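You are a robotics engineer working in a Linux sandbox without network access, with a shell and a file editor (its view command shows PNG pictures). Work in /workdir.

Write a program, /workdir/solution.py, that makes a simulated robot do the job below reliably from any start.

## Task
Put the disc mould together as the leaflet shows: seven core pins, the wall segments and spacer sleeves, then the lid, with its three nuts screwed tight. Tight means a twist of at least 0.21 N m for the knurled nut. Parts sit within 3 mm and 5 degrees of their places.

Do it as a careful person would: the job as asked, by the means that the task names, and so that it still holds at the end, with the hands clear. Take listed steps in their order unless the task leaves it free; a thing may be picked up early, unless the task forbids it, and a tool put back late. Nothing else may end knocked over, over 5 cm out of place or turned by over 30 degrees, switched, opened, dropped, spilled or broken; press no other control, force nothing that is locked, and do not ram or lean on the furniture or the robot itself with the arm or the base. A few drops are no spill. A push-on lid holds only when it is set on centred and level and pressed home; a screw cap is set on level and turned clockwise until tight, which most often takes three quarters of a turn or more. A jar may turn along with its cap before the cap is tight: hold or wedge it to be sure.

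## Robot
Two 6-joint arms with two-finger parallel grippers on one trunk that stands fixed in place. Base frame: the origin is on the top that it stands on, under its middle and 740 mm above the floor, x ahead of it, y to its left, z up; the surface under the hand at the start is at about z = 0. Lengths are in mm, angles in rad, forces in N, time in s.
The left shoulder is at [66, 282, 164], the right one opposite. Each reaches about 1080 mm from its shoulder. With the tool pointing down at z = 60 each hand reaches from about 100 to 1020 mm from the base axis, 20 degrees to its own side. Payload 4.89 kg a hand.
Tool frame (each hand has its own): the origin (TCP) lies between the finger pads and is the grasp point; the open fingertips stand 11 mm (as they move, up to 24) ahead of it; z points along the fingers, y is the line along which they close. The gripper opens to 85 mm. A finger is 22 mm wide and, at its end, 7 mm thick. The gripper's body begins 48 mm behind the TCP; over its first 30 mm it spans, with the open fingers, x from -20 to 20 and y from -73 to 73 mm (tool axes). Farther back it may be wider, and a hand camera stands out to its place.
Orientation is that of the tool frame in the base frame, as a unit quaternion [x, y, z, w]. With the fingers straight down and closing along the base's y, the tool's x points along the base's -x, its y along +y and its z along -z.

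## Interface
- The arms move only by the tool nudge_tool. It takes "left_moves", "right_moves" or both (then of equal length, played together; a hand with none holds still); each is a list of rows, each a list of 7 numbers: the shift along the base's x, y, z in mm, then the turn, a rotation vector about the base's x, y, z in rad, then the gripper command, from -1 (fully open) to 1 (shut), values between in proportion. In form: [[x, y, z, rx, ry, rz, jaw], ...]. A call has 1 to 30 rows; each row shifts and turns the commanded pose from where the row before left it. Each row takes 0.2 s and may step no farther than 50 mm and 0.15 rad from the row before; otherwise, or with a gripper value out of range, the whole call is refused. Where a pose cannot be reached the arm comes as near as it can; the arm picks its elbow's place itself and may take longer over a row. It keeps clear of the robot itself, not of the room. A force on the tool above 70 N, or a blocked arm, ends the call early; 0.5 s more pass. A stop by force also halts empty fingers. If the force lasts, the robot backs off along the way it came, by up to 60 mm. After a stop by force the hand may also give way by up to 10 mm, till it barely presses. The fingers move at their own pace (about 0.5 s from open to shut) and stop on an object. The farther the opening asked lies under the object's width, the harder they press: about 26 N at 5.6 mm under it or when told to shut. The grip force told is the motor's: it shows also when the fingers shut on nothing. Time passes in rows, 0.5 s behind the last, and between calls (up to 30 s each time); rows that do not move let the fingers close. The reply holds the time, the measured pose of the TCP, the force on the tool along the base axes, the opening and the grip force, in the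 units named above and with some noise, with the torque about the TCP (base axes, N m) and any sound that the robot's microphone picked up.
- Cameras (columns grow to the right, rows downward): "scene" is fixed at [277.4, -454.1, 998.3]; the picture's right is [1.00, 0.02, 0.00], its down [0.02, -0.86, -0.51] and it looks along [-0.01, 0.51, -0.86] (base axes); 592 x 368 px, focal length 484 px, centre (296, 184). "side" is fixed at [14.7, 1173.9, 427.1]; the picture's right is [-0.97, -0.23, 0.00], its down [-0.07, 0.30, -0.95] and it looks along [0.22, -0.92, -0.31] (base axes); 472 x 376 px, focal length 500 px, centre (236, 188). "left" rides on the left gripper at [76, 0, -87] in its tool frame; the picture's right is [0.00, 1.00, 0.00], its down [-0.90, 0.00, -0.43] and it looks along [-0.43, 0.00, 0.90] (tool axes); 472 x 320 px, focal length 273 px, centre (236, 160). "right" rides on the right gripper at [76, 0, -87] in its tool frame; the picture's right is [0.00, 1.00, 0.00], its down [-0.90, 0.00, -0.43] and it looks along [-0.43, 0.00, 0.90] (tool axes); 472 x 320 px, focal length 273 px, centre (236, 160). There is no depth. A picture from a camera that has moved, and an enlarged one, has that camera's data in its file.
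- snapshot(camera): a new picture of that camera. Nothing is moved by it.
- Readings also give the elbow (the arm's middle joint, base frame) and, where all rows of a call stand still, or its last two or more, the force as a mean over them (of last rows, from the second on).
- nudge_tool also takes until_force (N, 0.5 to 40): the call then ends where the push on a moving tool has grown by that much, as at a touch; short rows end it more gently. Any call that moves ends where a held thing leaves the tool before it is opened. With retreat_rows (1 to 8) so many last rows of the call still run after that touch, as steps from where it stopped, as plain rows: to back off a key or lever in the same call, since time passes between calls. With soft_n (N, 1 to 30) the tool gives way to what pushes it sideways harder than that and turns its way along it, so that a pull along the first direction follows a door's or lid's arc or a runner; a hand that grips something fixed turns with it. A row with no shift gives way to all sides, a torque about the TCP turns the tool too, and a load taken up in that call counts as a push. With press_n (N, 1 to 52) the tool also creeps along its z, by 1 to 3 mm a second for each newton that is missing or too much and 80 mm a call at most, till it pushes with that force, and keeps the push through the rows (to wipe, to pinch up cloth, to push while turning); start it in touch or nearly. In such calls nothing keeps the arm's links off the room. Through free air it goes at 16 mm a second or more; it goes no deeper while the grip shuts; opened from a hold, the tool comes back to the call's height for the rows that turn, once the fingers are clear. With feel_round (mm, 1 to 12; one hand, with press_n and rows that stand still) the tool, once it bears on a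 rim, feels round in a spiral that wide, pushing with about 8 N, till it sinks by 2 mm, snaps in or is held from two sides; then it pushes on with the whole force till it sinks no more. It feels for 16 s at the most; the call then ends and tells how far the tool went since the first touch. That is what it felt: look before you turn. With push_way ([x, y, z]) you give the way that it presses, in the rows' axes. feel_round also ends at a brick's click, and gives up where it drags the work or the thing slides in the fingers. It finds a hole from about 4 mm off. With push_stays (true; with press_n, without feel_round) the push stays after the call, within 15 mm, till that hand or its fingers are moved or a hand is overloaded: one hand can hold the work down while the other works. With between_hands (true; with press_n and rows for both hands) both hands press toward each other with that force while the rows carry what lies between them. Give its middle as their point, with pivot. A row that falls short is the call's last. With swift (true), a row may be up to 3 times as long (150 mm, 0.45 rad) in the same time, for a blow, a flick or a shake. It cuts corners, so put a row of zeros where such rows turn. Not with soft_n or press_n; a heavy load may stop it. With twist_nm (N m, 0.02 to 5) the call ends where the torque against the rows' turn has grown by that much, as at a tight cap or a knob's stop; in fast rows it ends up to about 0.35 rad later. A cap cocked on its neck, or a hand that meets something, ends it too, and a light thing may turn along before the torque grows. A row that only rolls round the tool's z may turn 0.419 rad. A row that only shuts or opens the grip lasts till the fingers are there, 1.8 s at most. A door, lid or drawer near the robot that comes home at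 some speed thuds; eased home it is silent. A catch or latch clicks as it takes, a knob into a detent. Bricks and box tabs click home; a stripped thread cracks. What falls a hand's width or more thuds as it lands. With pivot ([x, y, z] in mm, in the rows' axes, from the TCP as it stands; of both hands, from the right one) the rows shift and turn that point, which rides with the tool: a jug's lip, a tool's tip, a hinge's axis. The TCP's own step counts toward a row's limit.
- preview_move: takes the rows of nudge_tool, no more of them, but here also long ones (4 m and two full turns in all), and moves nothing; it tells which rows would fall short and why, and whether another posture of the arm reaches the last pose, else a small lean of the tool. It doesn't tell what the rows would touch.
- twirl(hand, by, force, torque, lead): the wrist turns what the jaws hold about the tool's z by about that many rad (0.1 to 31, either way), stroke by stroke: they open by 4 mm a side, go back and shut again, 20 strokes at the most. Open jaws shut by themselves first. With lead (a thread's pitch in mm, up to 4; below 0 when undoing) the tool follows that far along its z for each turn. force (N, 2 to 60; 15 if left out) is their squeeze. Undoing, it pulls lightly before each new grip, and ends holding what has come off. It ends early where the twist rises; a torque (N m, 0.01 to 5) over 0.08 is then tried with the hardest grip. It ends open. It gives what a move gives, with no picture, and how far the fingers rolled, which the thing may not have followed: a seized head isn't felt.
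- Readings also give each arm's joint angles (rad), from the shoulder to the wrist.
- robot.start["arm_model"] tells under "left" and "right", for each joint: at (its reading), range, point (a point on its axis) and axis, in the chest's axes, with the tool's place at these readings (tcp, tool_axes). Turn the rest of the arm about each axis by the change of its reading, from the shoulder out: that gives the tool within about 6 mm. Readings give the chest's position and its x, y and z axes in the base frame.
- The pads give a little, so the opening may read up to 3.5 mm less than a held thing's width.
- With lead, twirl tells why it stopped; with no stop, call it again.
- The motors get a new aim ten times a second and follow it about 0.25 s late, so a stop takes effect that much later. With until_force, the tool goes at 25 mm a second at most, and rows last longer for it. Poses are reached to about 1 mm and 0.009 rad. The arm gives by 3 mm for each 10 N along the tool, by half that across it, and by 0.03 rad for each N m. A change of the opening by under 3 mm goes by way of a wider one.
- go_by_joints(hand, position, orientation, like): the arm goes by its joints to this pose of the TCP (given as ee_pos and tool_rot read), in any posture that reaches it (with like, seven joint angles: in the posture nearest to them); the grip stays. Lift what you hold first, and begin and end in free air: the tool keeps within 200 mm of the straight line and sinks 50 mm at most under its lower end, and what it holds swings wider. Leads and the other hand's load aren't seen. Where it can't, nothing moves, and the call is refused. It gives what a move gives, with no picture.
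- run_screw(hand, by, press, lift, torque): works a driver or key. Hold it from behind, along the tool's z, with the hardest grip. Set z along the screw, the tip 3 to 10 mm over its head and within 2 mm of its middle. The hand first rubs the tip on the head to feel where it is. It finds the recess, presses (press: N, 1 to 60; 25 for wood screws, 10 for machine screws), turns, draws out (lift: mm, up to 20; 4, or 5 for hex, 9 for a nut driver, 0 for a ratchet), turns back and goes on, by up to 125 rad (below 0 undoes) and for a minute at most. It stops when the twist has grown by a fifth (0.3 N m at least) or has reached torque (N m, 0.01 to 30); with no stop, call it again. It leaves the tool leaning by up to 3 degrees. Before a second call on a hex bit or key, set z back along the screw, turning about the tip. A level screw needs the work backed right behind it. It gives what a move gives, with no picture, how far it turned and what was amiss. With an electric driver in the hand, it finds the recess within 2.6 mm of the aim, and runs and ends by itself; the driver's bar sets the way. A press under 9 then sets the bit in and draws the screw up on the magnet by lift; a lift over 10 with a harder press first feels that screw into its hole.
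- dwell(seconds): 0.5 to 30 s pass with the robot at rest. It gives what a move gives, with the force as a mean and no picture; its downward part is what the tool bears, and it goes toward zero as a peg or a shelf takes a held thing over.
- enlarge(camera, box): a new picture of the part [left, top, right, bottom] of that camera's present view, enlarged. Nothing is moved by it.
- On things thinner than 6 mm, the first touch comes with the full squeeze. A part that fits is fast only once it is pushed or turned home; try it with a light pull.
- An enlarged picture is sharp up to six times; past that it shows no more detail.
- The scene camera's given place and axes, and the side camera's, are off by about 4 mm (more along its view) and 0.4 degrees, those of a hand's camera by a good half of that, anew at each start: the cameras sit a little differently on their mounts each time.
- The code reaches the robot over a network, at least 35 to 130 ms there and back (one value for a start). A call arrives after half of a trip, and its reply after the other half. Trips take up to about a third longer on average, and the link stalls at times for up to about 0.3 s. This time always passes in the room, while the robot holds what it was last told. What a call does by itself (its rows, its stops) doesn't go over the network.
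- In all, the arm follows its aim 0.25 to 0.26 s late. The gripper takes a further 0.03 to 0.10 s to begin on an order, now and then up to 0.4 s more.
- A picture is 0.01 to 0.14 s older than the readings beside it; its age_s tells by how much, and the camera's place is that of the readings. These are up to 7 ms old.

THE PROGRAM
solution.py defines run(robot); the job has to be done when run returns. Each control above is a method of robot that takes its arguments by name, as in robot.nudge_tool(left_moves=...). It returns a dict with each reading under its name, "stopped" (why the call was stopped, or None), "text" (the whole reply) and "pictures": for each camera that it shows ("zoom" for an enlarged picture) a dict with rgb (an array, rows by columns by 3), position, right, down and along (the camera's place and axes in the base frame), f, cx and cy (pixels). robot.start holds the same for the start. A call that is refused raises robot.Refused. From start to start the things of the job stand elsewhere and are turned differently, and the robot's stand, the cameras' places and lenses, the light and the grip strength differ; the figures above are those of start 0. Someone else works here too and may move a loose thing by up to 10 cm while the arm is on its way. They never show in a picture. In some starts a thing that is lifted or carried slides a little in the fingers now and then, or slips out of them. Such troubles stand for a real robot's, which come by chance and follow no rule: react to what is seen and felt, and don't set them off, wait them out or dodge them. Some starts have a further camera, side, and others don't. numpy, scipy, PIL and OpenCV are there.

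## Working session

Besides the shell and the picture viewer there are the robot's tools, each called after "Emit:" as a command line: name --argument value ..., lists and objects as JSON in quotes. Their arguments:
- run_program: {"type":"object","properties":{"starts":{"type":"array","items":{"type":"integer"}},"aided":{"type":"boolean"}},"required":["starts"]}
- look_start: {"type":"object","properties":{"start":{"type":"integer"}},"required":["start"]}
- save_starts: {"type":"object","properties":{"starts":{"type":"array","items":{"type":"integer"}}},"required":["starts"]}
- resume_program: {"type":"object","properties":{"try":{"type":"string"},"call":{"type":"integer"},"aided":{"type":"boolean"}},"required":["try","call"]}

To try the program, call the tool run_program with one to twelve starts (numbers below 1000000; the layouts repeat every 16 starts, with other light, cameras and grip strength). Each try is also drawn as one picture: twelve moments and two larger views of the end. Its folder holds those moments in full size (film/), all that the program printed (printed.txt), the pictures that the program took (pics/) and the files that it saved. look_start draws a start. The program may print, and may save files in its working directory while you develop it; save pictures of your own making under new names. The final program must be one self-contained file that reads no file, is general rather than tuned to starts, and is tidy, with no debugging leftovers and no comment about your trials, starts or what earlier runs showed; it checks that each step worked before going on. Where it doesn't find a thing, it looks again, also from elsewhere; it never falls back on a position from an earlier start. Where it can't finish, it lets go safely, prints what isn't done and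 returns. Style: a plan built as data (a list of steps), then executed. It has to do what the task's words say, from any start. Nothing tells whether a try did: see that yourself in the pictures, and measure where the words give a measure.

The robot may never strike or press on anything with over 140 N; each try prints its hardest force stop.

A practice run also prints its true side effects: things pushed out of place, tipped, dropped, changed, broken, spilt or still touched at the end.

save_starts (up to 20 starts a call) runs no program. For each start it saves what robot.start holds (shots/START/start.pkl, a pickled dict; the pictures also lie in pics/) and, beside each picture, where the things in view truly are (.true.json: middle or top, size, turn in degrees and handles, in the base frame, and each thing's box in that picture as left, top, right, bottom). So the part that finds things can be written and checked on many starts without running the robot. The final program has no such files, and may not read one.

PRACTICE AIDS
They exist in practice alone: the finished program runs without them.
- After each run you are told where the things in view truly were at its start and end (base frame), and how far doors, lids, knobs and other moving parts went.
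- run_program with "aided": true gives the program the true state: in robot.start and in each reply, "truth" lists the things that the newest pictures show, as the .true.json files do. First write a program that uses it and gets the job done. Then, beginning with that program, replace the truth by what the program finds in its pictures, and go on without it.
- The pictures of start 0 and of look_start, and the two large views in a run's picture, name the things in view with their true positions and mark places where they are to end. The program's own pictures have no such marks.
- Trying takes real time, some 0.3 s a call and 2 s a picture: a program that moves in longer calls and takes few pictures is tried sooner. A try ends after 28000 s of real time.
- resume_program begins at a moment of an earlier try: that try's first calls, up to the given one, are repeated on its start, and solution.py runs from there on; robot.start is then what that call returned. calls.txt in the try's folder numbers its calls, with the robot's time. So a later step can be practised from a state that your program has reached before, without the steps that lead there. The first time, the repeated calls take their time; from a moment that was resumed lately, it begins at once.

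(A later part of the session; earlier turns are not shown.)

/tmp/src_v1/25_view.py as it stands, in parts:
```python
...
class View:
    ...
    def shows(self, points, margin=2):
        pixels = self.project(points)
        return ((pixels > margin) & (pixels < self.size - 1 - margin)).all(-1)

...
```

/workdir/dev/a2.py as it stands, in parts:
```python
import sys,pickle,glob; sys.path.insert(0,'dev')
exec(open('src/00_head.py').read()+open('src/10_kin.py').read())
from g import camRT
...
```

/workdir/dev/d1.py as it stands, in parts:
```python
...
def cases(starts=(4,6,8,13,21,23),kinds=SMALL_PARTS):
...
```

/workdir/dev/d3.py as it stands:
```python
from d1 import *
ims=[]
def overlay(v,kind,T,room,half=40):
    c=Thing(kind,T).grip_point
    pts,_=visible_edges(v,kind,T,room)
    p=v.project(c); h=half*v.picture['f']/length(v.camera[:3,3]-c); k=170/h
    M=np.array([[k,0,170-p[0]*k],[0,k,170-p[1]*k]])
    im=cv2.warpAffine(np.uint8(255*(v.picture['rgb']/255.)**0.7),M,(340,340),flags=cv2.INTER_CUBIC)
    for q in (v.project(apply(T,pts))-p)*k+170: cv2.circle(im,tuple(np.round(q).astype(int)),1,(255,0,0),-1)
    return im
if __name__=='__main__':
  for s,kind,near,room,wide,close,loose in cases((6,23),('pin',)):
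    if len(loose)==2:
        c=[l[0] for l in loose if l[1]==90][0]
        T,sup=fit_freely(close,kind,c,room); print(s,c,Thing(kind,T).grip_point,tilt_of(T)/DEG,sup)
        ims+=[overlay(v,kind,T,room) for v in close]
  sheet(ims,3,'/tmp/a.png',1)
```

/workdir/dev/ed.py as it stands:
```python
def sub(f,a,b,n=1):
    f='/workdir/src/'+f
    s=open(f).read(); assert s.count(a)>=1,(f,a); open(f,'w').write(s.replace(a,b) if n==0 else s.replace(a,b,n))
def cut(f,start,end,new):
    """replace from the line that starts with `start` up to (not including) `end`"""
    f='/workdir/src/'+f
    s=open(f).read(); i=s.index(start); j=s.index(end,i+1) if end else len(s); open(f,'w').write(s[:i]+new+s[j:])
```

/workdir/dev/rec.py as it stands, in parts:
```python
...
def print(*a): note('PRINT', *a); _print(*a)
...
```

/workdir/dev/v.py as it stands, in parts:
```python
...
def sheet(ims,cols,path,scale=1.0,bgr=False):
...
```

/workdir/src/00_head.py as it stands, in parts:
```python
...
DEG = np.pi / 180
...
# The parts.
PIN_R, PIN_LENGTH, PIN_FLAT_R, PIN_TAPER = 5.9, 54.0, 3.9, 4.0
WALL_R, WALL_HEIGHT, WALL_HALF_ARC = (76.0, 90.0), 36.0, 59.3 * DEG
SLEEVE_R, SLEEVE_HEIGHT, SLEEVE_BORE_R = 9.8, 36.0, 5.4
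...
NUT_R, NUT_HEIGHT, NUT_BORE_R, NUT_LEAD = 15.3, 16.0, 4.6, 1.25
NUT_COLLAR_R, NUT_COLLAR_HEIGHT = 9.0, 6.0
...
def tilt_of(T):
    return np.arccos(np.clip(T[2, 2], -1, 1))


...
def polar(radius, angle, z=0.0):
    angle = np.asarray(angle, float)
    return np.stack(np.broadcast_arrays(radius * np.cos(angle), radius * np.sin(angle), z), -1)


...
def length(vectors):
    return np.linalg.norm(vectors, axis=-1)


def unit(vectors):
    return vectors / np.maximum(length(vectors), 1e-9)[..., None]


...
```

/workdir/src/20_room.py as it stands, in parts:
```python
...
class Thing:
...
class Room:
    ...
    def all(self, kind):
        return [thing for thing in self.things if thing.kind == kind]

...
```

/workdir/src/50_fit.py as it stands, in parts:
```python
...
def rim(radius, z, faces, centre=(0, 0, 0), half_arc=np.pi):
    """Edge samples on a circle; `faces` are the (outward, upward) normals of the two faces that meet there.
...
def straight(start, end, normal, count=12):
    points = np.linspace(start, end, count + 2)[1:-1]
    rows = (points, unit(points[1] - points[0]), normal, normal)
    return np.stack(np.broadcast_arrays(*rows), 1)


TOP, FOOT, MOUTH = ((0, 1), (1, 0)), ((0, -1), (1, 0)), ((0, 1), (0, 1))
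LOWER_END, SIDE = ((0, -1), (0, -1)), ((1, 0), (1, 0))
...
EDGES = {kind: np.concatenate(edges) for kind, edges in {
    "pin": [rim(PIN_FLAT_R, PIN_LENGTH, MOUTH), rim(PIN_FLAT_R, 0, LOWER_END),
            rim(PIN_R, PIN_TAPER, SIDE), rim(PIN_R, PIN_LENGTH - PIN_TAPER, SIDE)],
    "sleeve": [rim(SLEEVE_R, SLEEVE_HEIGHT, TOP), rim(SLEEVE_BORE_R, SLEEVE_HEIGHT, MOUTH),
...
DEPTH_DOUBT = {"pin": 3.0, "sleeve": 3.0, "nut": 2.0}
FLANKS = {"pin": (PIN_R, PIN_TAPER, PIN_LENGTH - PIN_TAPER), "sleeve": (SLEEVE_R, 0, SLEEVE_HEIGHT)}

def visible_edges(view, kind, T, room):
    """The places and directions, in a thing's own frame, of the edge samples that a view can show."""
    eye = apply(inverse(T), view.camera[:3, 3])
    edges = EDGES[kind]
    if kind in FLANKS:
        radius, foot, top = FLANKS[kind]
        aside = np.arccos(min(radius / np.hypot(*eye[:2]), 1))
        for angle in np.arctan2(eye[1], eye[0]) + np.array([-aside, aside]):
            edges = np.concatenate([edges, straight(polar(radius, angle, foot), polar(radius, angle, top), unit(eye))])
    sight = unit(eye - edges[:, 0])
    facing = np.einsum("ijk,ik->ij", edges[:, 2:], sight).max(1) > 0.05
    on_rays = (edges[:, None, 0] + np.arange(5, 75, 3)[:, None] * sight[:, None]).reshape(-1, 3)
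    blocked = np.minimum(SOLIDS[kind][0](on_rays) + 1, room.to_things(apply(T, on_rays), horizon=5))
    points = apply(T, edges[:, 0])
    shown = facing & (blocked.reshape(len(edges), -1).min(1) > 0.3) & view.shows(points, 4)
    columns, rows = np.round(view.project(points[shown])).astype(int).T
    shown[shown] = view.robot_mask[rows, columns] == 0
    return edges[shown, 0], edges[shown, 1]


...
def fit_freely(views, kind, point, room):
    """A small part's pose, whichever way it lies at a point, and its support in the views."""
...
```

View /tmp/a.png

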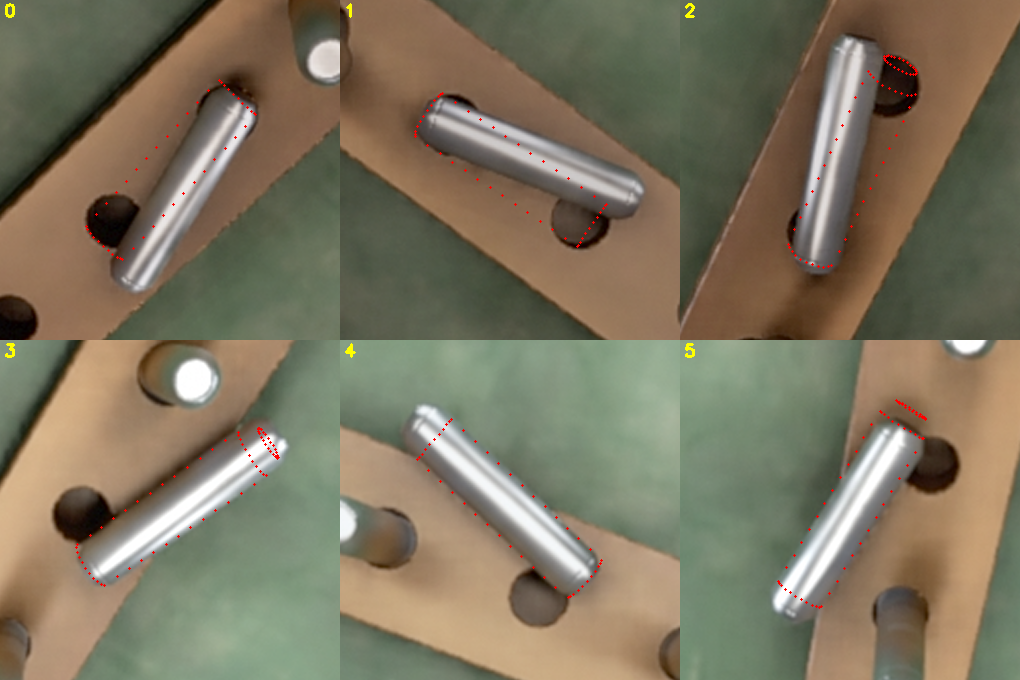

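```bash
cd /workdir/dev && python - <<'E'
from ed import *
sub('00_head.py','5.9, 54.0, 3.9, 4.0','5.9, 54.0, 3.9, 3.0')
sub('50_fit.py','''    "pin": [rim(PIN_FLAT_R, PIN_LENGTH, MOUTH), rim(PIN_FLAT_R, 0, LOWER_END),
''','''    "pin": [rim(PIN_FLAT_R, PIN_LENGTH, ((0, 1), (0.9, 0.4))), rim(PIN_FLAT_R, 0, ((0, -1), (0.9, -0.4))),
''')
sub('50_fit.py','''        for angle in np.arctan2(eye[1], eye[0]) + np.array([-aside, aside]):
            edges = np.concatenate([edges, straight(polar(radius, angle, foot), polar(radius, angle, top), unit(eye))])
''','''        count = int((top - foot) * length(unit(eye)[:2]) / 1.2) + 2
        for angle in np.arctan2(eye[1], eye[0]) + np.array([-aside, aside]):
            edges = np.concatenate([edges, straight(*polar(radius, angle, np.array([foot, top])), unit(eye), count)])
''')
sub('50_fit.py','''"sleeve": (SLEEVE_R, 0, SLEEVE_HEIGHT)}''','''"sleeve": (SLEEVE_R, 0, SLEEVE_HEIGHT),
          "nut": (NUT_R, NUT_COLLAR_HEIGHT, NUT_HEIGHT)}''')
E
cat > d4.py <<'E'
from d3 import *
for s,kind,near,room,wide,close,loose in cases(eval(sys.argv[1])):
    if len(wide)<2: continue
    for c,tl in loose:
        if all(v.shows(c,50) for v in close) and (tl>0 or kind=='pin' and length(c[:2]-near[:2])<5):
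            T,sup=fit_freely(close,kind,c+(2,-2,4),room)
            print(s,kind,len(close),'true',c,tl,'err',None if T is None else (Thing(kind,T).grip_point-c,round(tilt_of(T)/DEG)),round(sup,2),flush=True)
            if T is not None and tl>0: ims.append(overlay(close[0],kind,T,room))
pickle.dump(ims,open('/tmp/ims'+sys.argv[2],'wb'))
E
export OMP_NUM_THREADS=1 OPENBLAS_NUM_THREADS=1; (python d4.py '(4,6,8,13)' 1 > /tmp/o1 2>&1 & python d4.py '(21,23)' 2 > /tmp/o2 2>&1; wait); cat /tmp/o1 /tmp/o2; python -c "
from lib import *
ims=pickle.load(open('/tmp/ims1','rb'))+pickle.load(open('/tmp/ims2','rb')); sheet(ims,5,'/tmp/a.png',0.8)"
```

```text
4 pin 3 true [ 255. -200.   32.] 0 err (array([-0.42,  2.21, -0.05]), 4) 0.76
4 sleeve 3 true [ 399. -288.    9.] 90 err (array([0.69, 0.49, 0.37]), 90) 0.78
6 pin 3 true [251. -92.  26.] 90 err (array([0.51, 0.69, 2.2 ]), 92) 0.54
6 nut 2 true [291. 304.  15.] 90 err (array([0.06, 0.92, 1.79]), 89) 0.59
8 pin 3 true [ 255. -423.   37.] 43 err None 0.0
8 pin 2 true [ 255. -362.   32.] 0 err (array([-1.96, -1.1 ,  0.04]), 4) 0.75
8 pin 2 true [ 255. -423.   37.] 43 err (array([-0.11, -1.41, -1.01]), 43) 0.68
8 nut 3 true [113.   9.   8.] 180 err (array([ 0.66, -0.36,  1.15]), 180) 0.8
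13 pin 3 true [ 247. -191.   38.] 35 err (array([ 0.13, -0.18,  0.23]), 35) 0.67
13 pin 3 true [ 255. -162.   32.] 0 err (array([ 0.94, -1.2 , -0.65]), 4) 0.75
13 pin 3 true [ 247. -191.   38.] 35 err (array([-0.  , -0.15, -0.89]), 35) 0.68
13 pin 3 true [ 255. -276.   32.] 0 err (array([ 0.35, -1.64,  0.2 ]), 5) 0.75
13 nut 3 true [170.  24.   8.] 180 err (array([0.01, 0.07, 1.37]), 179) 0.69
21 pin 3 true [ 255. -262.   32.] 0 err (array([-0.55, -1.7 , -0.52]), 2) 0.81
21 pin 3 true [ 255. -299.   32.] 0 err (array([ 0.26, -1.08, -0.56]), 1) 0.82
21 pin 3 true [ 266. -320.   26.] 90 err (array([-0.48, -0.16, -0.24]), 90) 0.61
23 pin 3 true [ 255. -162.   32.] 0 err (array([ 1.59, -1.43, -0.91]), 4) 0.77
23 pin 3 true [ 238. -216.   26.] 90 err (array([0.43, 0.49, 0.01]), 92) 0.47
23 pin 3 true [ 238. -216.   26.] 90 err (array([ 1.27, -0.21,  2.38]), 94) 0.48
23 pin 3 true [ 256. -249.   47.] 0 err (array([ 0.58,  0.18, -1.11]), 1) 0.76
23 sleeve 3 true [  33. -141.    9.] 90 err (array([ 0.3 ,  0.05, -0.9 ]), 92) 0.59
23 nut 3 true [ 67. 196.   8.] 180 err (array([0.87, 0.17, 0.05]), 180) 0.68
```

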